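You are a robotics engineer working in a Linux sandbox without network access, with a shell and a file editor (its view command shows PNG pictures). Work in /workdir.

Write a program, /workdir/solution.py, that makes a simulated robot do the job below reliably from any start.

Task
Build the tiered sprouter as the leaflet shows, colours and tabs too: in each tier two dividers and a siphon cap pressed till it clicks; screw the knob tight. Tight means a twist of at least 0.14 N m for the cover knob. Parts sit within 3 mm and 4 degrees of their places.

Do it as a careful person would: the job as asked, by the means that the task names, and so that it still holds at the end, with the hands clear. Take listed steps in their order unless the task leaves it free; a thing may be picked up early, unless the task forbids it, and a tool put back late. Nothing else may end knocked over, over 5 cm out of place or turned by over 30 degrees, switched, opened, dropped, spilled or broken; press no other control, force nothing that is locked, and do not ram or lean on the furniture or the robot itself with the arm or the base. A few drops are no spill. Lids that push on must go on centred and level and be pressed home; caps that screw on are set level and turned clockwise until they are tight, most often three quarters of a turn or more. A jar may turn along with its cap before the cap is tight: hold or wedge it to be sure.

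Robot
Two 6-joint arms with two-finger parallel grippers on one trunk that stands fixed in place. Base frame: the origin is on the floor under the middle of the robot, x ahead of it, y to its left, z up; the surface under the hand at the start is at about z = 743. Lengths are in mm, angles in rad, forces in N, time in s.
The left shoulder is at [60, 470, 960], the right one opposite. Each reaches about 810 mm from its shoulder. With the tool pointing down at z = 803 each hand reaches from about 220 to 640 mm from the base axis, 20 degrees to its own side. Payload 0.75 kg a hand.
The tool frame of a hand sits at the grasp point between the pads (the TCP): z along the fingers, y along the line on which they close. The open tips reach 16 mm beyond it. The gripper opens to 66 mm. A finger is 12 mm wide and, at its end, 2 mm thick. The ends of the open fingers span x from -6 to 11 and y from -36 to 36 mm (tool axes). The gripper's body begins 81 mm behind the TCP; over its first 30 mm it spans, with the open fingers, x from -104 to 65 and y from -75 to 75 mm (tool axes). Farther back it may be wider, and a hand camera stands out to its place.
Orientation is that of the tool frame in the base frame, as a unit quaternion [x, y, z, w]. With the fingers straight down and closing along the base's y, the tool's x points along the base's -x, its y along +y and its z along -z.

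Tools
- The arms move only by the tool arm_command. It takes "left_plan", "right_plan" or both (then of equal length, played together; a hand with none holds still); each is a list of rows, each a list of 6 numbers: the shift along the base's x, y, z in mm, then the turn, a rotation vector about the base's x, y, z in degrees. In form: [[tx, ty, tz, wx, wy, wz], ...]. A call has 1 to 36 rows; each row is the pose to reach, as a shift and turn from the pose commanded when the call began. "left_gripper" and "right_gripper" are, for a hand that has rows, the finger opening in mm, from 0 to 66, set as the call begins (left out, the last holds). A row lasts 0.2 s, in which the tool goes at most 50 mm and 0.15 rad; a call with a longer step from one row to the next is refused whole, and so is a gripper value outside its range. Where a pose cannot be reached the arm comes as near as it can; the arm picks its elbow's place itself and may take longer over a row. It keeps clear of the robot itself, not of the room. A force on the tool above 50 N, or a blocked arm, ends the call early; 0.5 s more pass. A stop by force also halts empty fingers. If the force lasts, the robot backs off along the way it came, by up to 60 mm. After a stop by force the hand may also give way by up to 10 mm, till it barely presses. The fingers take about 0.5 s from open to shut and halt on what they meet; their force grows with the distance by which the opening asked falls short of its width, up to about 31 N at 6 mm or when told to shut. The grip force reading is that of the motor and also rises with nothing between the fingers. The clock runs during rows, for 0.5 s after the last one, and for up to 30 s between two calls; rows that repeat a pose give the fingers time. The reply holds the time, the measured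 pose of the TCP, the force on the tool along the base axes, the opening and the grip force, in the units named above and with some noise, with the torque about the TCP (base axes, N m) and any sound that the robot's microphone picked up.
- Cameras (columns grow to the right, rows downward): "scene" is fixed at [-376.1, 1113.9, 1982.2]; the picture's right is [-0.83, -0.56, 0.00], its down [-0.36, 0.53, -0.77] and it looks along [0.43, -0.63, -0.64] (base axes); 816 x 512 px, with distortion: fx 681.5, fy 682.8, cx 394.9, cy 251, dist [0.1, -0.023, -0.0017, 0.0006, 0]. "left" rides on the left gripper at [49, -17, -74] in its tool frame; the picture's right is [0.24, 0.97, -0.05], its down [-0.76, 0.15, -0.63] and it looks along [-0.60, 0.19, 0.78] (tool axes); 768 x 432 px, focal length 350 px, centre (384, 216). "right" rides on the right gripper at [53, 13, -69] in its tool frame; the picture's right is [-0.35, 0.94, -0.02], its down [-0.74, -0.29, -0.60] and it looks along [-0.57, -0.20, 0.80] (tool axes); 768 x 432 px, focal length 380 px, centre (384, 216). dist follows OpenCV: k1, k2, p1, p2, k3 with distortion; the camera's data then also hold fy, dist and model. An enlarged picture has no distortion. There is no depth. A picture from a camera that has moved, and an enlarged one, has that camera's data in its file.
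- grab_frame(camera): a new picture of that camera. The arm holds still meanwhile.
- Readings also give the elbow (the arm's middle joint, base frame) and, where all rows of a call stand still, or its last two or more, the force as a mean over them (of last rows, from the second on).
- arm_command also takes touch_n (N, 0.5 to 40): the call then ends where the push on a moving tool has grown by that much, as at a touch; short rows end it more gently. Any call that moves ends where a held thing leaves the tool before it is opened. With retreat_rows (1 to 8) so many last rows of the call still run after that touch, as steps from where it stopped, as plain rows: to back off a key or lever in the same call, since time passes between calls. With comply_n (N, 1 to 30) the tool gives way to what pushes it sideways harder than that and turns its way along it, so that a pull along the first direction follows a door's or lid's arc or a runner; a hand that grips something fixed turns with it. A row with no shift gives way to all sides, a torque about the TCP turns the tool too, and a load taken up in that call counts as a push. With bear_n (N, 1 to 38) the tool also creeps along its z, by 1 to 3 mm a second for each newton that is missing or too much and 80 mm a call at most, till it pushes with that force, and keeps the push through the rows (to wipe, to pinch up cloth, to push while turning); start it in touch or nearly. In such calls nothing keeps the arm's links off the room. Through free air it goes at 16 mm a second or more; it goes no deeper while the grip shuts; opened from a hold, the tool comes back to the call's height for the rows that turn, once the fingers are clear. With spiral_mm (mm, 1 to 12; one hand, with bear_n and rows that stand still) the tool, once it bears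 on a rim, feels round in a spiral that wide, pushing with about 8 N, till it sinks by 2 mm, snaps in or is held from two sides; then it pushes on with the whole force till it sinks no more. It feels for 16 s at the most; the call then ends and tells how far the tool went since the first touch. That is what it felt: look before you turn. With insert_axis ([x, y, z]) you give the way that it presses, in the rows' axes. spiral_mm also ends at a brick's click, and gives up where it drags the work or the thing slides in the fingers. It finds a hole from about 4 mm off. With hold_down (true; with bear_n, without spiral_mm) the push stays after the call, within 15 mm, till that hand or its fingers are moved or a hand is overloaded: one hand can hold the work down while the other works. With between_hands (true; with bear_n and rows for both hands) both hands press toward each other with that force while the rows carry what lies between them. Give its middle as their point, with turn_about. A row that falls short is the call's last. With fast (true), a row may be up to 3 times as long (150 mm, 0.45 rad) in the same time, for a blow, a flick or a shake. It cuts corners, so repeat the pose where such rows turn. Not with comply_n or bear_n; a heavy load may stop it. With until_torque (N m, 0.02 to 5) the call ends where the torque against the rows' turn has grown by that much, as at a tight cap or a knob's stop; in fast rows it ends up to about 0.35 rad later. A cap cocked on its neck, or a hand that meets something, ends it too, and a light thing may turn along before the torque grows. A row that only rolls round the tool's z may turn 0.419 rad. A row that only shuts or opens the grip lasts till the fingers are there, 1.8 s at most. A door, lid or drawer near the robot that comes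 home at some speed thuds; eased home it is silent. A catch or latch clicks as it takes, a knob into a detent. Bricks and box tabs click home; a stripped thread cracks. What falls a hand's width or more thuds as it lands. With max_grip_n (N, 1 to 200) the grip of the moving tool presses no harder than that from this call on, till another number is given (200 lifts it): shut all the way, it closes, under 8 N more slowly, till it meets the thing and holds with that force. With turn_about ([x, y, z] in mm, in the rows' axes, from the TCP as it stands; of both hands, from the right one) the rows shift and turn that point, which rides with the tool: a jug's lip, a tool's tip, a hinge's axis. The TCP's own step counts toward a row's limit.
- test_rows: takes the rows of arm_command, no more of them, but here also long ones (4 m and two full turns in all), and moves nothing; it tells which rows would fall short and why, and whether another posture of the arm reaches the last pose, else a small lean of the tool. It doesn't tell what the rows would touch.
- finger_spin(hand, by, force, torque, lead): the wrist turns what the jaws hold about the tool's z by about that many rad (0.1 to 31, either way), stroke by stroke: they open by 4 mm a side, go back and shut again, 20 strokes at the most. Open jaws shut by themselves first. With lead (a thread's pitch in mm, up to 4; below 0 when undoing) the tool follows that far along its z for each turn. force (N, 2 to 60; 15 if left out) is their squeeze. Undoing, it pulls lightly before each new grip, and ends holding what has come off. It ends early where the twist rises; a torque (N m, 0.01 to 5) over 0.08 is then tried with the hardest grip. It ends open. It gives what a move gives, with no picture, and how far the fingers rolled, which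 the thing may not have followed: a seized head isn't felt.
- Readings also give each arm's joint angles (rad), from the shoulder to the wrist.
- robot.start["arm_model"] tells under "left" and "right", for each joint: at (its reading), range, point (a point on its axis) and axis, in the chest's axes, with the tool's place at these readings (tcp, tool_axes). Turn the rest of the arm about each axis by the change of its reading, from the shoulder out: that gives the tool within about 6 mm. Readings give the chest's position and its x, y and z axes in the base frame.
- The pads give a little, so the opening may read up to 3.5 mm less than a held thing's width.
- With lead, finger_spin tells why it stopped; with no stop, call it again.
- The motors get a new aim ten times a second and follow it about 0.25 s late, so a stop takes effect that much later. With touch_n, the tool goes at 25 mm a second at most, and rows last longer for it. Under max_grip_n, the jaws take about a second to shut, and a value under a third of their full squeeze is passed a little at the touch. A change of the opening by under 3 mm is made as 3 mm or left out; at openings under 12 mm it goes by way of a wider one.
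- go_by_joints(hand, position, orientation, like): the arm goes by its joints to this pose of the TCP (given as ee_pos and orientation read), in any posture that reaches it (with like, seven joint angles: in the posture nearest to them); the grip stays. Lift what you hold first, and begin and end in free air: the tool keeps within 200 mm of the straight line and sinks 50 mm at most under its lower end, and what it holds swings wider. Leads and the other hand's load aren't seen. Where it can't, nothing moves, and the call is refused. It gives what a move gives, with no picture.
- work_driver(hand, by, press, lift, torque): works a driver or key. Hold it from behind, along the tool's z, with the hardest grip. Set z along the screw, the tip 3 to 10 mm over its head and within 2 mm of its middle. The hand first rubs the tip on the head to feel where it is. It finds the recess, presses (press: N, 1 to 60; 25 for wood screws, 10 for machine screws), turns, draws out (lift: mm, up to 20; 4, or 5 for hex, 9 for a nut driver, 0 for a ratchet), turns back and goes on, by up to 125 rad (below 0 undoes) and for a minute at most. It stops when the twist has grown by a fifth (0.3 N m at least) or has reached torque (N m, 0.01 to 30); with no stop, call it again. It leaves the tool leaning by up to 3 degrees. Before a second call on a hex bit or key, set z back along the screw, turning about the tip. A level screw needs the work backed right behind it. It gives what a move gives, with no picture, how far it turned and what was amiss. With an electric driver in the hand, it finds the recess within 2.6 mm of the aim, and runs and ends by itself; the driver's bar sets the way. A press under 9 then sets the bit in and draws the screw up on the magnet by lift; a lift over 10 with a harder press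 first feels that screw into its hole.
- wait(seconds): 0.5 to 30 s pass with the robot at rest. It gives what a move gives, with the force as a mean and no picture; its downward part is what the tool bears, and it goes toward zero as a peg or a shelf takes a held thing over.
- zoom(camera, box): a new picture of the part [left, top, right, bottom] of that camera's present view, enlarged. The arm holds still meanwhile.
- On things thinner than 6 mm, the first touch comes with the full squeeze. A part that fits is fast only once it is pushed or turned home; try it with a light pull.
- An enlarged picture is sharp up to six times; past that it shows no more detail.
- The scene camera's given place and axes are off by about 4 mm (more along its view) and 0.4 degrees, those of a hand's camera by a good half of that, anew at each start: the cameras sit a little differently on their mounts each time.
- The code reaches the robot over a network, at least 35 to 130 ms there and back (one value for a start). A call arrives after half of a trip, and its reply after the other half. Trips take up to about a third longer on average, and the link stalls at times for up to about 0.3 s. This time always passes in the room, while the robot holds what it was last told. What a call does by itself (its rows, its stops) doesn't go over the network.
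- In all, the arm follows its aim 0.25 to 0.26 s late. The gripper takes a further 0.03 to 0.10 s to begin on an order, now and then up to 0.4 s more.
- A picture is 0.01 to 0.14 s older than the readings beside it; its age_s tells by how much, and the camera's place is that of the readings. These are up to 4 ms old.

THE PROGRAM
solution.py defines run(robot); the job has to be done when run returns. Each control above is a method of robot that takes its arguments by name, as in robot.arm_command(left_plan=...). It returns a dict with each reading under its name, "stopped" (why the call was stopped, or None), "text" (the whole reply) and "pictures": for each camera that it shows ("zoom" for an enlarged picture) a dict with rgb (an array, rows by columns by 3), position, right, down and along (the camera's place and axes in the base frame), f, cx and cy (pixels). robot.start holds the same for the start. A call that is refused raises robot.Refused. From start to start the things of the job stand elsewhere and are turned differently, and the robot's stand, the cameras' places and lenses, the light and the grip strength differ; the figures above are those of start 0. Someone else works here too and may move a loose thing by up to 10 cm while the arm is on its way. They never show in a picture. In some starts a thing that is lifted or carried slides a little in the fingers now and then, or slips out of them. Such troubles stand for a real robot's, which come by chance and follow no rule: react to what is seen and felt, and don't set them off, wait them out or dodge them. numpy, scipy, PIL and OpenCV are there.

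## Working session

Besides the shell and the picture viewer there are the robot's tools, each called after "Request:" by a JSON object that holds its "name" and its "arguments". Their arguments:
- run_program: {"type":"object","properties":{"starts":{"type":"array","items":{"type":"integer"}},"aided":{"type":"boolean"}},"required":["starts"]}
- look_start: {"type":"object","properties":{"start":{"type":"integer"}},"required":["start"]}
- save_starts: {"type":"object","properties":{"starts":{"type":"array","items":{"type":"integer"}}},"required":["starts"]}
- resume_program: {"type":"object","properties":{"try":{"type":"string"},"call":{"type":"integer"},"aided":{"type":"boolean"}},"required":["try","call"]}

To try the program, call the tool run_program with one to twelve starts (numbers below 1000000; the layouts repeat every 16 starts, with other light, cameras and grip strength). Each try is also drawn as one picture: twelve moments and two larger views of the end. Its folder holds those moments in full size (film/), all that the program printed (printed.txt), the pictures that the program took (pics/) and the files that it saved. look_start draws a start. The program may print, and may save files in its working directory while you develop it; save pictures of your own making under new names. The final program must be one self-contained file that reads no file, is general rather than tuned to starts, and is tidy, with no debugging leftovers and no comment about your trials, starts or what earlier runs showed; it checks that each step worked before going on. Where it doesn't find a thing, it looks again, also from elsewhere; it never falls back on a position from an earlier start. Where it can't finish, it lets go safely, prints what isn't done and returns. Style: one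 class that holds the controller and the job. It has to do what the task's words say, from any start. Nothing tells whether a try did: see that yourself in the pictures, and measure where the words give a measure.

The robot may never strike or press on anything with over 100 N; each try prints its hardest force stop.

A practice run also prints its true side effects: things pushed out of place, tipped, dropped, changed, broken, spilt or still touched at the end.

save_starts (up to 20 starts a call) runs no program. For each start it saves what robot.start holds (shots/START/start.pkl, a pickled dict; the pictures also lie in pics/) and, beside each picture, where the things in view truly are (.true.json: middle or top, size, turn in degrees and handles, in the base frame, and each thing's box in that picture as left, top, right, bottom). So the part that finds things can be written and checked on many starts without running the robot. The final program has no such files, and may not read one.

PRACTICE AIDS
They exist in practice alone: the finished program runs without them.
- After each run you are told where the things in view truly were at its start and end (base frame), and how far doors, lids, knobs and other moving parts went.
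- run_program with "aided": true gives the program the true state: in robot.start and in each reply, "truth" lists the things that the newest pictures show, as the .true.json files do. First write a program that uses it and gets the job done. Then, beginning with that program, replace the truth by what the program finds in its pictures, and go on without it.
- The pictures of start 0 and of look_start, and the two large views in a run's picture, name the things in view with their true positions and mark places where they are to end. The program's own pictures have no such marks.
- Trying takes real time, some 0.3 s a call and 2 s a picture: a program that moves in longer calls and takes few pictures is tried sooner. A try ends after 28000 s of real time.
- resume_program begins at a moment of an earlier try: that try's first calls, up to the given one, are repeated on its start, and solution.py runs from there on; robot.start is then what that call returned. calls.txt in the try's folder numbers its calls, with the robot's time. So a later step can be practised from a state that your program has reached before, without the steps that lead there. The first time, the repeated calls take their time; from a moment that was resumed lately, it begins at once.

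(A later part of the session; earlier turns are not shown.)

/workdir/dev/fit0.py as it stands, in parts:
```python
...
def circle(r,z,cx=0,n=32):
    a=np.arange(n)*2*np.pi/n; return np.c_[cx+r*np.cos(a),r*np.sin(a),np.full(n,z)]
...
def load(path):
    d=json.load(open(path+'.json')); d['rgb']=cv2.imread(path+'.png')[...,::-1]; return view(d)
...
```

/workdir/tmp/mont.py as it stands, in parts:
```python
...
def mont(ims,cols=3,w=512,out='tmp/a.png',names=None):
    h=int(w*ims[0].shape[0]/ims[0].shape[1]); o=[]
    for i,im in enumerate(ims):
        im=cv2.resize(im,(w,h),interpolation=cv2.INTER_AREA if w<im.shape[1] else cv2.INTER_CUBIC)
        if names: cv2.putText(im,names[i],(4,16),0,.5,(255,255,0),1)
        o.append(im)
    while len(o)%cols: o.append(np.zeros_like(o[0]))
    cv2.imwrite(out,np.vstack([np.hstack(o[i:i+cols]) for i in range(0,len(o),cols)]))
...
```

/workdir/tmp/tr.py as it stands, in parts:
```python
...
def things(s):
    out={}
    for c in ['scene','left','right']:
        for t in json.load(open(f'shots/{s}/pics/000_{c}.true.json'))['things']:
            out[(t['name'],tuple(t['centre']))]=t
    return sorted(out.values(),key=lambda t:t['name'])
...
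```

```bash
cd /workdir; ls; ls dev tmp runs; cat dev/kin.py
```

```text
dev
pics
runs
shots
solution.py
start0
tmp
dev:
fit0.py
kin.py

runs:
002_start2
003_start8
005_start0
006_start0
006_start1
006_start13
006_start2
007_start0
008_start0
009_start0

tmp:
V.pkl
a.png
an1.py
b.png
cams.py
geo.py
geo2.py
geo3.py
hs.py
kerr.py
kerr0.pkl
kerr1.pkl
kerr13.pkl
kerr2.pkl
kreg.py
leaf.png
leaf.py
meas.py
mont.py
sc0.png
sc1.png
tr.py
util.py
import numpy as np, pickle, time, os
from scipy.spatial.transform import Rotation as Rot
def rx(a): c,s=np.cos(a),np.sin(a); return np.array([[1,0,0],[0,c,-s],[0,s,c]])
def ry(a): c,s=np.cos(a),np.sin(a); return np.array([[c,0,s],[0,1,0],[-s,0,c]])
def rz(a): c,s=np.cos(a),np.sin(a); return np.array([[c,-s,0],[s,c,0],[0,0,1]])
def rv(v): return Rot.from_rotvec(v).as_matrix()
def lg(R): return Rot.from_matrix(R).as_rotvec()
def T(R=None,p=None):
    M=np.eye(4)
    if R is not None: M[:3,:3]=R
    if p is not None: M[:3,3]=p
    return M
SH={'left':np.array([60,470,960.]),'right':np.array([60,-470,960.])}
L1=np.hypot(300,59.55); A1=np.arctan2(59.55,300); L2=300.; L3=200.
E=ry(np.pi/2)
DOWN=np.diag([-1.,1,-1])
def fk(h,q):
    B=rz(q[0]); el=SH[h]+B@ry(q[1]+A1)@[0,0,L1]
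    F=B@ry(q[1]+q[2]-np.pi/2); w=el+F[:,0]*L2
    R=F@rx(q[3])@ry(q[4])@rx(q[5])@E
    return T(R,w+R[:,2]*L3)
def ik(h,M):
    w=M[:3,3]-M[:3,2]*L3-SH[h]; a=np.arctan2(w[1],w[0]); r=np.hypot(w[0],w[1]); d=np.hypot(r,w[2])
    d=min(d,L1+L2-1e-6)
    up=np.arctan2(r,w[2])-np.arccos((L1*L1+d*d-L2*L2)/(2*L1*d))
    bend=np.pi-np.arccos((L1*L1+L2*L2-d*d)/(2*L1*L2))
    q1=up-A1; q2=bend+A1
    W=(rz(a)@ry(q1+q2-np.pi/2)).T@M[:3,:3]@E.T
    return np.array([a,q1,q2,np.arctan2(W[1,0],-W[2,0]),np.arccos(np.clip(W[0,0],-1,1)),np.arctan2(W[0,1],W[0,2])])
def qread(r,h):
    q=np.array(r[h+'_joint angles'])[[0,1,3,4,5,6]]
    return q*([-1,1,1,-1,1,-1] if h=='left' else 1)
def pread(r,h): return T(Rot.from_quat(r[h+'_orientation']).as_matrix(),r[h+'_ee_pos'])
class Dev:
    def __init__(s,robot):
        s.robot=robot; s.r=robot.start; s.cmd={h:pread(s.r,h) for h in SH}; s.log=[]
    def rows(s,h,M,step=30,ang=0.12,hold=1):
        d=M[:3,3]-s.cmd[h][:3,3]; w=lg(M[:3,:3]@s.cmd[h][:3,:3].T)
        n=int(max(1,np.ceil(np.linalg.norm(d)/step),np.ceil(np.linalg.norm(w)/ang)))
        return [[float(v) for v in np.r_[d,np.degrees(w)]*min(1,i/n)] for i in range(1,n+1+hold)]
    def go(s,h,M,step=30,ang=0.12,hold=1,grip=None,tag='',**kw):
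        kw[h+'_plan']=s.rows(h,M,step,ang,hold)
        if grip is not None: kw[h+'_gripper']=grip
        s.r=s.robot.arm_command(**kw); s.cmd[h]=M.copy()
        s.log.append(dict(h=h,cmd=M.copy(),r=s.r,tag=tag))
        if s.r['stopped']: print('STOP',s.r['stopped'])
        return s.r
    def rel(s,h,d,w=(0,0,0),**kw):
        M=s.cmd[h].copy(); M[:3,3]+=d; M[:3,:3]=rv(np.radians(w))@M[:3,:3]
        return s.go(h,M,**kw)
    def jgo(s,h,M,tag=''):
        s.r=s.robot.go_by_joints(hand=h,position=M[:3,3].tolist(),orientation=Rot.from_matrix(M[:3,:3]).as_quat().tolist()); s.cmd[h]=M.copy()
        s.log.append(dict(h=h,cmd=M.copy(),r=s.r,tag=tag)); return s.r
    def pic(s,c,box=None,tag=''):
        r=s.robot.grab_frame(camera=c) if box is None else s.robot.zoom(camera=c,box=[int(v) for v in box])
        s.log.append(dict(pic=c,r=s.r,truth=r.get('truth'),tag=tag)); return list(r['pictures'].values())[0]
    def save(s): pickle.dump(s.log,open('log.pkl','wb'))
def camtool(r,h):
    p=r['pictures'][h]; R=np.array([p['right'],p['down'],p['along']]).T
    return np.linalg.inv(pread(r,h))@T(R,p['position'])
def tool(az,tilt=0,lean=0):
    return rz(np.radians(az))@ry(-np.radians(tilt))@rx(np.radians(lean))@DOWN
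def lookpose(X,P,R,dist,v=-0.25):
    d=X[:3,:3]@np.array([0,v,1]); d/=np.linalg.norm(d)
    return T(R,np.array(P)-R@(X[:3,3]+d*dist))
def reach(h,M): return np.linalg.norm(M[:3,3]-M[:3,2]*L3-SH[h])
def zbox(u,v,z): return [u-384/z,v-216/z,u+384/z,v+216/z]
def proj(p,P):
    d=np.array(P)-p['position']; return p['cx']+p['f']*(d@p['right'])/(d@p['along']),p['cy']+p['f']*(d@p['down'])/(d@p['along'])
def campose(X,P,az,el,dist):
    a,e=np.radians([az,el]); al=np.array([np.cos(a)*np.cos(e),np.sin(a)*np.cos(e),-np.sin(e)]); ri=np.array([-np.sin(a),np.cos(a),0]); 
    return T(np.array([ri,np.cross(al,ri),al]).T,np.array(P)-al*dist)@np.linalg.inv(X)
```

```bash
cd /workdir; cat dev/fit0.py; cat tmp/tr.py tmp/mont.py; cat tmp/kreg.py
```

```text
from kin import *
import cv2, json
from types import SimpleNamespace as NS
inv=np.linalg.inv
def unit(v): return v/np.maximum(np.linalg.norm(v,axis=-1,keepdims=True),1e-9)
def apply(M,P): return np.asarray(P)@M[:3,:3].T+M[:3,3]
def ring(hx,hy,r,z,cx=0,n=5):
    o=[]
    for k,(sx,sy) in enumerate([(1,1),(-1,1),(-1,-1),(1,-1)]):
        for a in np.linspace(0,np.pi/2,n)+k*np.pi/2: o.append([cx+sx*(hx-r)+r*np.cos(a),sy*(hy-r)+r*np.sin(a),z])
    return np.array(o)
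def circle(r,z,cx=0,n=32):
    a=np.arange(n)*2*np.pi/n; return np.c_[cx+r*np.cos(a),r*np.sin(a),np.full(n,z)]
def slab(hx,hy,r,z0,z1,b0,b1,cx=0):
    o=[]
    for a in np.radians([0,30,60,90]):
        for z,b,s in ((z0,b0,1),(z1,b1,-1)):
            d=b*(1-np.cos(a)); o.append(ring(hx-d,hy-d,max(r-d,.01),z+s*b*(1-np.sin(a)),cx))
    return np.vstack(o)
def loop(P): return np.stack([P,np.roll(P,-1,0)],1)
def walls(hx,hy,t,z0,z1,m=3):
    return [[[-hx+m,-hy,z0],[hx-m,-hy+t,z1]],[[-hx+m,hy-t,z0],[hx-m,hy,z1]],[[-hx,-hy+m,z0],[-hx+t,hy-m,z1]],[[hx-t,-hy+m,z0],[hx,hy-m,z1]]]
def ribs():
    o=[]
    for x in (-24,24):
        for y in (-46.6,46.6):
            for k in (-1,1): o.append(loop(np.array([[x+k*2.4,y,8],[x+k*5.5,y,8],[x+k*5.5,y,26],[x+k*4,y,26],[x+k*2.4,y,24]])))
    return np.vstack(o)
TIER=NS(hulls=[slab(75,55,6,6,40,1,1),slab(71.7,51.7,2,0,8,1.5,.1),slab(10,20,1.5,31,35,1.5,1.5,83)],lines=[(loop(circle(2,22,50))[::-1,::-1][::-1,::-1],'hole')],
   boxes=np.array(walls(74.4,54.4,1.5,6.6,39.5)+[[[-72,-52,6.5],[72,52,7.8]],[[-70.5,-50.5,.8],[70.5,50.5,7.8]],[[74,-19.3,31.6],[92.3,19.3,34.4]]]))
BASE=NS(hulls=[slab(78,58,6,0,42,1.5,1.5)],lines=[],boxes=np.array(walls(77,57,4,1,41,4)))
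def vents():
    o=[]
    for x in (-56,-48,-40,40,48,56): o.append(loop(np.array([[x-1,-30,10],[x-1,30,10],[x+1,30,10],[x+1,-30,10.]])))
    return np.vstack(o)
COVER=NS(hulls=[],lines=[(vents(),'dark'),(loop(ring(74.8,54.8,6,10)),'dark')],boxes=np.array([[[-12,-12,10.5],[12,12,22]],[[-4,-4,9.5],[4,4,32]]]))
HUES={'green':(105,22,.3),'yellow':(46,12,.45),'orange':(22,11,.45),'red':(-2,14,.5),'knob':(132,22,.25)}
def ramp(x,a,b): return np.clip((x-a)/(b-a),0,1)
def member(rgb,c):
    h,s,v=np.moveaxis(cv2.cvtColor(np.ascontiguousarray(rgb,dtype='f4'),cv2.COLOR_RGB2HSV),-1,0)
    if c=='white': return ramp(s,.35,.2)*ramp(v,30,60)
    h0,dh,s0=HUES[c]
    return ramp(abs((h-h0+180)%360-180),dh+3,dh-3)*ramp(s,s0-.08,s0+.08)*ramp(v,12,30)
def view(p):
    R=np.array([p['right'],p['down'],p['along']]).T; u,_,vt=np.linalg.svd(R)
    return NS(rgb=cv2.GaussianBlur(p['rgb'].astype('f4'),(0,0),.7),raw=p['rgb'],f=p['f'],c=np.array([p['cx'],p['cy']])-.5,pose=T(u@vt,p['position']))
def load(path):
    d=json.load(open(path+'.json')); d['rgb']=cv2.imread(path+'.png')[...,::-1]; return view(d)
def project(v,X):
    Q=apply(inv(v.pose),X); return v.c+v.f*Q[:,:2]/np.maximum(Q[:,2:],1),Q
def samples(v,o,objs,s,gap=5):
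    eye=apply(inv(o.pose),v.pose[:3,3])/s; segs=[]
    for H in o.shape.hulls:
        z=unit(np.clip(eye,H.min(0),H.max(0))-eye); x=unit(np.cross(z,[.3,.5,.81])); Q=(H-eye)@np.array([x,np.cross(z,x),z]).T
        i=cv2.convexHull((Q[:,:2]/Q[:,2:]*1000).astype('f4'),clockwise=True,returnPoints=False)[:,0]
        segs.append((loop(H[i]),'sil'))
    segs+=o.shape.lines
    S=np.vstack([a for a,_ in segs]); kind=np.concatenate([[k]*len(a) for a,k in segs])
    A,B=S[:,0]-eye,S[:,1]-eye; ln=np.linalg.norm(unit(A)-unit(B),axis=1)*v.f+1e-9; cum=np.r_[0,np.cumsum(ln)]
    t=np.arange(gap/2,cum[-1],gap); i=np.searchsorted(cum,t)-1; u=(t-cum[i])/ln[i]
    da,db=np.linalg.norm(A[i],axis=1),np.linalg.norm(B[i],axis=1); u=u*da/(u*da+(1-u)*db)
    tan=unit(S[i,1]-S[i,0]); P=S[i,0]+(S[i,1]-S[i,0])*u[:,None]; kind=kind[i]
    X=apply(o.pose,P*s); uv,Q=project(v,X); d=unit(project(v,apply(o.pose,(P+tan*.1)*s))[0]-uv)
    ok=(Q[:,2]>10)&(uv>3).all(1)&(uv<np.array(v.rgb.shape[1::-1])-4).all(1)
    for b in objs:
        Mi=inv(b.pose); a=apply(Mi,X)/s; e=apply(Mi,v.pose[:3,3])/s; r=unit(e-a)+1e-9
        tt=(b.shape.boxes[None]-a[:,None,None])/r[:,None,None]
        lo,hi=tt.min(2).max(2),tt.max(2).min(2); ok&=~((hi>np.maximum(lo,0))&(lo<np.linalg.norm(e-a,axis=1)[:,None])).any(1)
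    return NS(P=P[ok],uv=uv[ok],n=np.c_[-d[:,1],d[:,0]][ok],kind=kind[ok],v=v,o=o)
def purity(rgb,c):
    h,s,v=np.moveaxis(cv2.cvtColor(np.ascontiguousarray(rgb,dtype='f4'),cv2.COLOR_RGB2HSV),-1,0)
    if c=='white': return np.log(v+20)*.5-s
    h0,dh,s0=HUES[c]
    return s*v/(v+10)*ramp(abs((h-h0+180)%360-180),dh+14,dh-6)
def search(m,R):
    t=np.arange(-R-6,R+7,dtype='f4'); tan=np.c_[m.n[:,1],-m.n[:,0]]; pr=0
    for k in (-1.6,0,1.6):
        xy=((m.uv+tan*k)[:,None]+m.n[:,None]*t[None,:,None]).astype('f4')
        pr=pr+cv2.remap(m.v.rgb,xy[...,0],xy[...,1],cv2.INTER_LINEAR,borderMode=cv2.BORDER_REPLICATE)/3
    def at(a,k): return a[:,6+k:7+k+2*R]
    d=np.gradient(pr,axis=1)*2; g=np.linalg.norm(d,axis=2); a,b,c=at(g,-1),at(g,0),at(g,1)
    pos=t[6:-6]+np.clip((a-c)/(2*np.minimum(a+c-2*b,-1e-3)),-.5,.5)
    lum=pr.max(2); S=((b>=a)&(b>c))*b**2/(b**2+10**2)
    p=member(pr,m.o.colour); pin=np.maximum(at(p,-4),at(p,-2)); q=purity(pr,m.o.colour)
    step=sum(w*(at(q,-k)-at(q,k)) for k,w in zip(range(1,7),(.25,.25,.2,.1,.1,.1)))
    dark=at(d,0).sum(2)<0; k=m.kind[:,None]
    w=pin*np.clip(step/np.maximum(step.max(1,keepdims=True)*.8,.15),.1,1)**2
    S=S*np.where(k=='sil',w*ramp(at(lum,3),25,40),np.where(k=='dark',dark*pin,np.where(k=='hole',ramp(at(q,2)-at(q,-2),.1,.3),.5)))
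    i=np.argsort(-S,1)[:,:4]; m.S=np.take_along_axis(S,i,1); m.at=np.take_along_axis(pos,i,1)
def twist(axis,point,p): return np.r_[np.cross(axis,p-point),axis]
def armJ(h,q,p):
    B=rz(q[0]); el=SH[h]+B@ry(q[1]+A1)@[0,0,L1]; F=B@ry(q[1]+q[2]-np.pi/2); w=el+F[:,0]*L2; G=F@rx(q[3])@ry(q[4])
    return np.array([twist(a,o,p) for a,o in [(B[:,2],SH[h]),(B[:,1],SH[h]),(B[:,1],el),(F[:,0],w),(G[:,1],w),(G[:,0],w)]]).T,el,w,G[:,0]
def gravity(h,q):
    _,el,w,z=armJ(h,q,np.zeros(3)); t=np.zeros(6)
    for p,m,n in [((SH[h]+2*el)/3,.8,2),((el+w)/2,.75,3),(w+z*80,.6,6)]: t[:n]-=armJ(h,q,p)[0][2,:n]*m*9.81e-3
    return t
def fit(views,objs,s,js,rounds=(20,8,4),gap=5):
    n=len(js); th=np.zeros(n); nodes=views+objs; s0=s
    for a in nodes: a.pose0=a.pose.copy()
    for R in rounds:
        ms=[m for m in (samples(v,o,objs,s,gap) for v in views for o in objs) if len(m.P)]
        for m in ms: search(m,R)
        for sg in np.geomspace(R/2,max(.8,R/8),5):
            H=np.eye(n); b=-th.copy()
            for m in ms:
                X=apply(m.o.pose,m.P*s); uv,Q=project(m.v,X); e=m.at-((uv-m.uv)*m.n).sum(1)[:,None]
                w=m.S*np.exp(-e**2/(2*sg*sg)); W=w.sum(1); m.e=(w*e).sum(1)/(W+1e-9); m.w=W/(W+.15)
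                a=np.c_[m.n,-(m.n*Q[:,:2]).sum(1)/Q[:,2]]*(m.v.f/Q[:,2:])@m.v.pose[:3,:3].T; ro=X-m.o.pose[:3,3]
                J=np.c_[a,np.cross(ro,a)]@m.o.J-np.c_[a,np.cross(X-m.v.pose[:3,3],a)]@m.v.J+np.outer((a*ro).sum(1),js)
                k=m.w/(sg*sg+4); H+=J.T@(J*k[:,None]); b+=J.T@(k*m.e)
            th+=np.linalg.solve(H,b); s=s0*(1+js@th)
            for a in nodes: d=a.J@th; a.pose=T(rv(d[3:])@a.pose0[:3,:3],a.pose0[:3,3]+d[:3])
    return s,ms,H
def draw(v,ms,s,k=2,extra=[]):
    im=cv2.resize(v.raw[...,::-1],None,fx=k,fy=k,interpolation=cv2.INTER_CUBIC)
    for m in ms:
        if m.v is v:
            for (x,y),w in zip((project(v,apply(m.o.pose,m.P*s))[0]+.5)*k-.5,m.w): cv2.circle(im,(int(x*16),int(y*16)),16,(255,0,0) if w>.5 else (0,0,255),-1,cv2.LINE_AA,4)
    for X in extra: cv2.polylines(im,[(((project(v,X)[0]+.5)*k-.5)*16).astype('i4')],True,(255,0,255),1,cv2.LINE_AA,4)
    return im
def truthobj(t,s):
    n=t['name']; sh,col=(TIER,n.split()[0]) if 'tier' in n else (BASE,'white') if 'base' in n else (COVER,'white') if n=='sprouter cover' else (None,None)
    if sh is None: return None
    R=rz(np.radians(t['yaw'])); off={id(TIER):[9,0,20],id(BASE):[0,-1,21.2],id(COVER):[0,0,15.5]}[id(sh)]
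    return NS(shape=sh,colour=col,name=n,pose=T(R,t['centre']-R@off*s))
import json
def things(s):
    out={}
    for c in ['scene','left','right']:
        for t in json.load(open(f'shots/{s}/pics/000_{c}.true.json'))['things']:
            out[(t['name'],tuple(t['centre']))]=t
    return sorted(out.values(),key=lambda t:t['name'])
if __name__=='__main__':
  for s in range(20):
    T=things(s)
    print(s,' | '.join(f"{t['name'].split()[0][:3]}{t['name'].split()[1][:3] if ' ' in t['name'] else ''} {t['centre'][0]:.0f},{t['centre'][1]:.0f},{t['centre'][2]:.0f} y{t['yaw']:.0f}"+(f" t{t['tilt']}" if t['tilt'] else '') for t in T if t['name']!='bed divider'))
  for s in range(20):
    T=things(s)
    print(s,{t['name'][:12]:t['size'] for t in T if 'orange' not in t['name'] and 'yellow' not in t['name']}.values())
import sys,cv2,numpy as np,os
def mont(ims,cols=3,w=512,out='tmp/a.png',names=None):
    h=int(w*ims[0].shape[0]/ims[0].shape[1]); o=[]
    for i,im in enumerate(ims):
        im=cv2.resize(im,(w,h),interpolation=cv2.INTER_AREA if w<im.shape[1] else cv2.INTER_CUBIC)
        if names: cv2.putText(im,names[i],(4,16),0,.5,(255,255,0),1)
        o.append(im)
    while len(o)%cols: o.append(np.zeros_like(o[0]))
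    cv2.imwrite(out,np.vstack([np.hstack(o[i:i+cols]) for i in range(0,len(o),cols)]))
if __name__=='__main__':
    fs=sys.argv[3:]
    mont([cv2.imread(f) for f in fs],int(sys.argv[1]),int(sys.argv[2]),names=[os.path.basename(f)[:-4] for f in fs])
import sys; sys.path[:0]=['tmp','dev']
from fit0 import *
np.set_printoptions(precision=1,suppress=True,linewidth=200)
for name in ['joints','joints+base','joints+base+sag','joints@tcp+base+sag']:
 print(name)
 for st in (0,1,2,13):
  D=pickle.load(open(f'tmp/kerr{st}.pkl','rb'))
  for h in SH:
    A=[];y=[];Cs=[]
    for d in D:
        if d['h']!=h: continue
        p=d['read'][:3,3]; R=d['tool'][:3,:3]; Jq=armJ(h,d['q'],p)[0]; Z=np.zeros((3,3))
        cols=[Jq*np.radians(1),np.block([[R,Z],[Z,R*np.radians(1)]])]; sg=[3]*6+[2.5]*3+[.3]*3
        if 'base' in name: cols.append(np.eye(6)[:,:3]); sg+=[20]*3
        if 'sag' in name: cols.append((Jq*gravity(h,d['q']))[:,1:5]*np.radians(1)); sg+=[.3,.5,2,2]
        if 'tcp' in name: cols.append(np.array([twist(Jq[3:,k],d['tool'][:3,3],p) for k in (3,4)]).T*np.radians(1)); sg+=[3,3]
        A.append(np.hstack(cols)); y.append(np.r_[d['cam'][:3,3]-p,lg(d['cam'][:3,:3]@d['read'][:3,:3].T)]); Cs.append(inv(d['C']+np.diag([.5]*3+[.002]*3)**2))
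    w=np.ones(len(A))
    for it in range(10):
        x=np.linalg.solve(sum(k*a.T@c@a for k,a,c in zip(w,A,Cs))+np.diag(1/np.array(sg)**2),sum(k*a.T@c@b for k,a,c,b in zip(w,A,Cs,y)))
        r=np.array([b-a@x for a,b in zip(A,y)]); m=np.array([e@c@e for e,c in zip(r,Cs)]); w=1/(1+m/12)
    print(st,h[0],np.median(m).round(1),np.median(abs(r[:,:3]),0),np.degrees(np.median(abs(r[:,3:]),0)).round(2).tolist(),x[:6],x[6:12],x[12:])
```

View /workdir/start0/pics/000_scene.png

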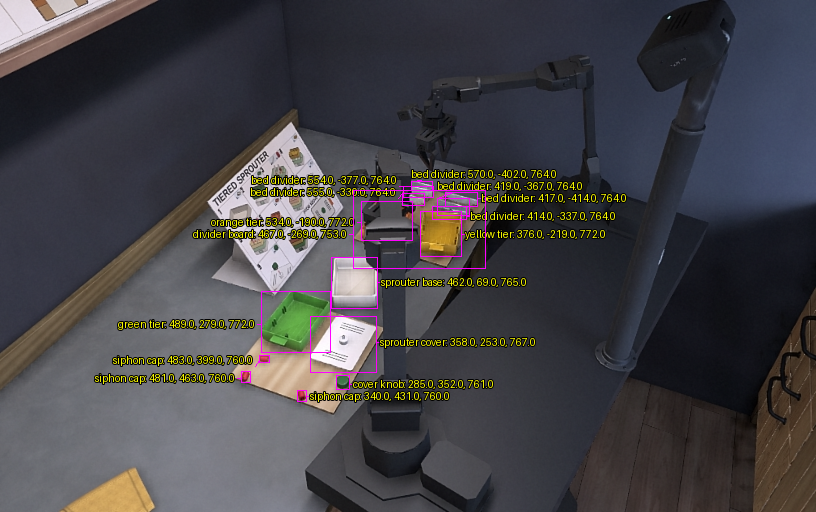

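```bash
cd /workdir; ls runs/007_start0/pics | head -60; python3 tmp/mont.py 4 480 $(ls runs/007_start0/pics/*.png | head -24); python3 tmp/tr.py | head -16
```

```text
000_left.json
000_left.png
000_right.json
000_right.png
000_scene.json
000_scene.png
003_left.json
003_left.png
004_zoom.json
004_zoom.png
005_zoom.json
005_zoom.png
009_left.json
009_left.png
010_zoom.json
010_zoom.png
011_zoom.json
011_zoom.png
016_left.json
016_left.png
017_zoom.json
017_zoom.png
018_zoom.json
018_zoom.png
023_left.json
023_left.png
024_zoom.json
024_zoom.png
025_zoom.json
025_zoom.png
030_left.json
030_left.png
031_zoom.json
031_zoom.png
032_zoom.json
032_zoom.png
036_left.json
036_left.png
037_zoom.json
037_zoom.png
042_left.json
042_left.png
043_zoom.json
043_zoom.png
048_left.json
048_left.png
049_zoom.json
049_zoom.png
054_left.json
054_left.png
055_zoom.json
055_zoom.png
059_right.json
059_right.png
060_zoom.json
060_zoom.png
061_zoom.json
061_zoom.png
066_right.json
066_right.png
0 covkno 285,352,761 y-162 | divboa 467,-269,753 y-81 | gretie 489,279,772 y101 | oratie 534,-190,772 y-73 | sipcap 483,399,760 y-14 t90 | sipcap 481,463,760 y129 t90 | sipcap 340,431,760 y-74 t90 | sprbas 462,69,765 y125 | sprcov 358,253,767 y-78 | yeltie 376,-219,772 y115
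1 covkno 420,372,749 y-33 | divboa 428,-344,741 y-90 | gretie 520,-262,761 y-85 | oratie 365,166,760 y81 | sipcap 591,253,747 y-144 t90 | sipcap 563,370,739 y-150 t90 | sipcap 304,371,739 y166 t89 | sprbas 415,-53,753 y83 | sprcov 507,146,755 y-89 | yeltie 370,-260,761 y99
2 covkno 335,407,759 y-142 | divboa 417,-341,759 y-97 | gretie 545,202,778 y89 | oratie 491,-285,779 y73 | sipcap 604,308,765 y-30 t89 | sipcap 591,350,765 y-24 t89 | sipcap 455,422,758 y-71 t90 | sprbas 470,-48,771 y-127 | sprcov 336,-271,774 y85 | yeltie 389,207,778 y88
3 covkno 251,392,750 y101 t47 | gretie 473,-195,765 y91 | oratie 607,-191,765 y85 | sipboa 395,263,740 y11 | sipcap 563,383,744 y105 t90 | sipcap 423,470,744 y-15 t89 | sipcap 318,141,752 y171 t90 | sprbas 433,11,758 y65 | sprcov 474,196,760 y-162 | yeltie 446,348,765 y10
4 covkno 418,379,751 y20 t8 | gretie 517,-303,769 y79 | oratie 410,179,768 y99 | sipboa 493,210,743 y-96 | sipcap 553,273,756 y-113 t90 | sipcap 582,337,756 y-114 t90 | sipcap 347,399,748 y175 t90 | sprbas 423,-43,761 y167 | sprcov 559,150,764 y86 | yeltie 359,-287,769 y79
5 covkno 363,449,760 y88 | divboa 449,-266,751 y-100 | gretie 525,-186,770 y85 | oratie 386,-204,770 y-100 | sipcap 656,403,750 y12 t90 | sipcap 657,447,750 y-161 t90 | sipcap 388,375,758 y-83 t90 | sprbas 417,42,763 y-160 | sprcov 546,252,766 y72 | yeltie 405,244,771 y-103
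6 covkno 330,362,759 y-147 | divboa 508,-304,751 y-81 | gretie 582,-211,771 y104 | oratie 466,209,770 y114 | sipcap 464,350,757 y-88 t90 | sipcap 459,415,757 y-12 t90 | sipcap 301,397,749 y-22 t90 | sprbas 445,-31,763 y-75 | sprcov 433,-246,766 y90 | yeltie 333,130,770 y-67
7 covkno 400,420,753 y76 | divboa 462,-359,753 y-94 | gretie 540,-303,771 y-90 | oratie 626,177,772 y93 | sipcap 718,301,751 y46 t90 | sipcap 611,362,760 y-66 t90 | sipcap 447,307,760 y-99 t90 | sprbas 520,-28,764 y52 | sprcov 476,174,767 y-80 | yeltie 377,-291,771 y82
8 covkno 314,396,759 y161 | divboa 442,-249,751 y-86 | gretie 526,322,770 y98 | oratie 362,-185,771 y92 | sipcap 606,294,758 y-28 t90 | sipcap 616,489,750 y-48 t90 | sipcap 313,307,758 y77 t90 | sprbas 509,31,763 y21 | sprcov 393,288,765 y99 | yeltie 516,-154,771 y97
9 covkno 310,389,758 y-14 | divboa 476,-269,750 y-82 | gretie 491,258,769 y108 | oratie 342,240,769 y-81 | sipcap 587,399,749 y-65 t90 | sipcap 500,407,756 y-51 t90 | sipcap 290,344,756 y-80 t90 | sprbas 386,9,762 y64 | sprcov 533,-167,765 y97 | yeltie 402,-201,769 y101
10 covkno 384,337,759 y-55 | divboa 384,-355,751 y-96 | gretie 413,170,769 y-99 | oratie 454,-289,770 y-102 | sipcap 668,230,749 y-24 t90 | sipcap 590,326,757 y-75 t90 | sipcap 412,349,757 y-152 t90 | sprbas 360,-60,763 y-111 | sprcov 316,-280,765 y84 | yeltie 549,137,769 y-104
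11 covkno 292,391,763 y69 | gretie 484,267,773 y-90 | oratie 373,-263,772 y-83 | sipboa 411,328,749 y-89 | sipcap 609,308,753 y-32 t90 | sipcap 485,447,761 y-102 t90 | sipcap 352,424,761 y-85 t90 | sprbas 401,53,765 y72 | sprcov 345,266,768 y89 | yeltie 501,-263,772 y-81
12 covkno 371,358,750 y-126 | divboa 497,-291,742 y-89 | gretie 414,-240,760 y100 | oratie 577,-219,760 y-87 | sipcap 612,341,749 y-109 t90 | sipcap 549,397,749 y47 t90 | sipcap 442,343,749 y142 t90 | sprbas 478,6,753 y100 | sprcov 401,249,756 y83 | yeltie 553,231,760 y-99
13 covkno 401,392,757 y21 | gretie 486,-264,766 y-79 | oratie 353,-283,766 y89 | sipboa 462,224,743 y-98 | sipcap 588,313,755 y-179 t90 | sipcap 553,365,755 y80 t90 | sipcap 348,381,755 y63 t90 | sprbas 445,-65,759 y-22 | sprcov 364,189,762 y74 | yeltie 520,150,767 y83
14 covkno 235,475,753 y96 | divboa 468,-211,746 y-82 | gretie 274,279,764 y100 | oratie 394,-150,764 y101 | sipcap 453,484,752 y-28 t90 | sipcap 329,477,752 y158 t90 | sipcap 235,412,752 y-103 t90 | sprbas 373,69,757 y-57 | sprcov 428,306,759 y-35 | yeltie 533,-153,764 y-85
15 covkno 257,341,763 y-51 | gretie 340,199,774 y-80 | oratie 527,-264,773 y-92 | sipboa 404,257,749 y-75 | sipcap 565,361,753 y-102 t90 | sipcap 482,416,761 y174 t90 | sipcap 383,354,761 y83 t90 | sprbas 430,-25,766 y-44 | sprcov 371,-274,769 y-172 | yeltie 481,247,774 y114Exception ignored on flushing sys.stdout:
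BrokenPipeError: [Errno 32] Broken pipe
```

View /workdir/tmp/a.png

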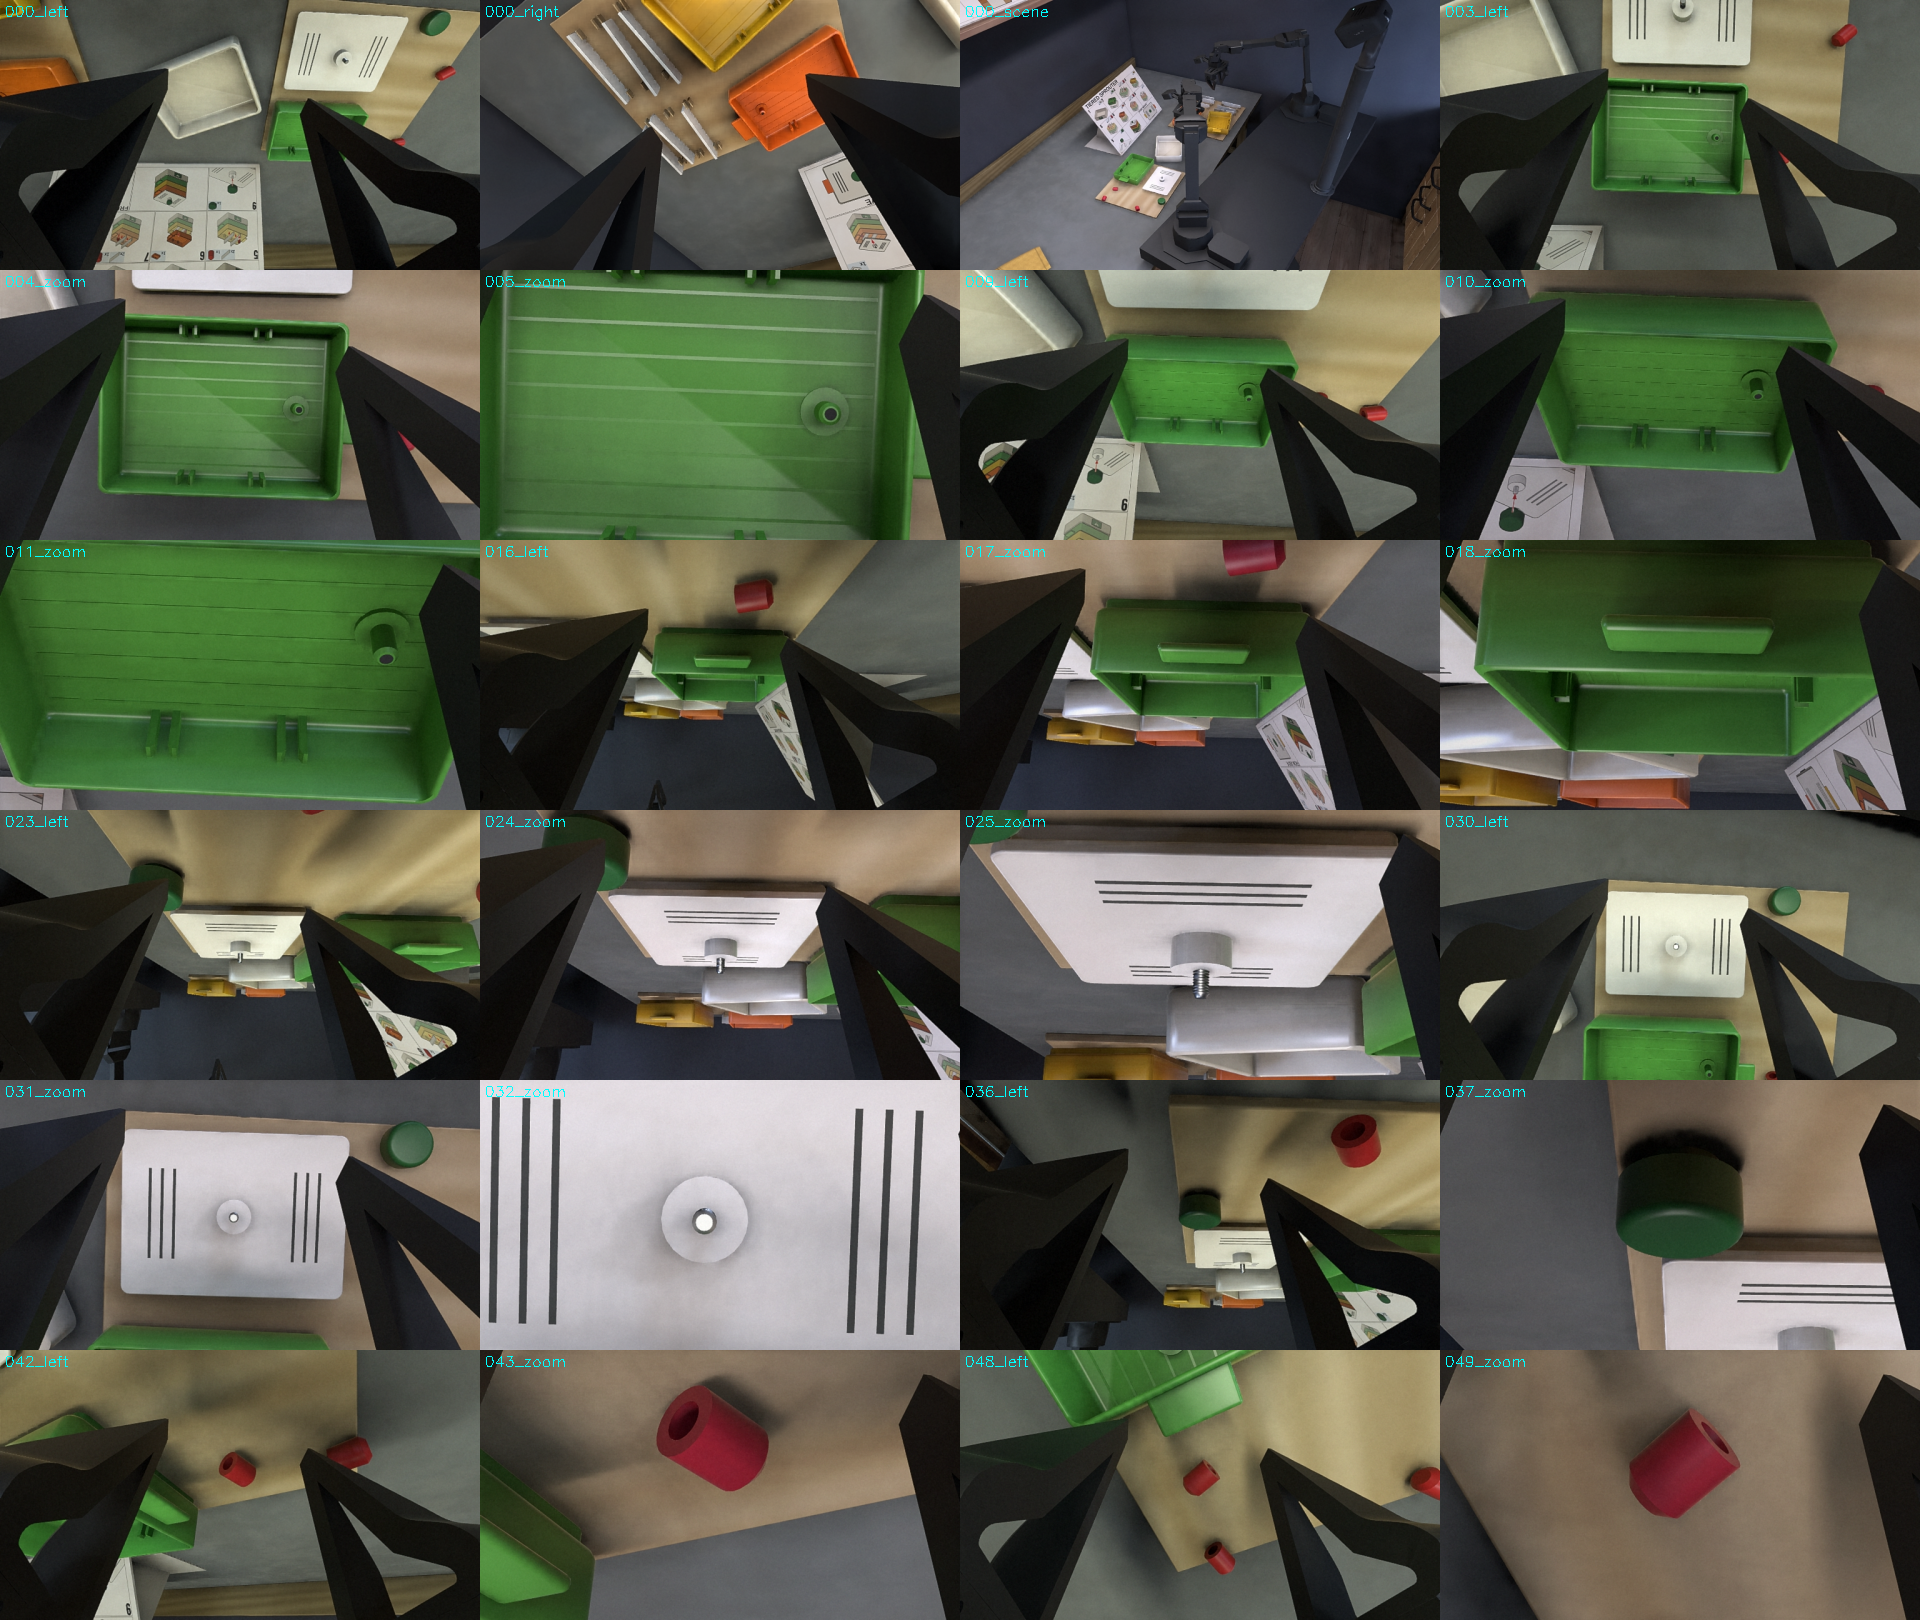

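```bash
cd /workdir; cat > tmp/top.py <<'E'
import sys; sys.path[:0]=['tmp','dev']
from tr import *
import pickle,cv2,numpy as np
from mont import mont
ims=[]
for s in map(int,sys.argv[1:]):
    r=pickle.load(open(f'shots/{s}/start.pkl','rb')); p=r['pictures']['scene']; T=things(s)
    b=[t for t in T if 'base' in t['name']][0]; z=b['centre'][2]-b['size'][2]/2
    X,Y=np.meshgrid(np.arange(800,100,-2.),np.arange(560,-560,-2.),indexing='ij')
    P=np.stack([X,Y,0*X+z],-1).reshape(-1,3)-p['position']; Q=P@np.array([p['right'],p['down'],p['along']]).T
    K=np.array([[p['f'],0,p['cx']],[0,p.get('fy',p['f']),p['cy']],[0,0,1]])
    uv=cv2.projectPoints(Q,np.zeros(3),np.zeros(3),K,np.array(p.get('dist',[0]*5),float))[0].reshape(*X.shape,2).astype('f4')
    im=cv2.remap(p['rgb'][...,::-1],uv[...,0],uv[...,1],cv2.INTER_CUBIC).copy()
    im=(255*(im/255.)**.7).astype('u1')
    for y in (470,-470): cv2.circle(im,(int((560-y)/2),int((800-60)/2)),570//2,(255,255,0),1)
    ims.append(im)
mont(ims,4,480,names=sys.argv[1:])
E
python3 tmp/top.py $(seq 0 15)
```

```text
(no output)
```

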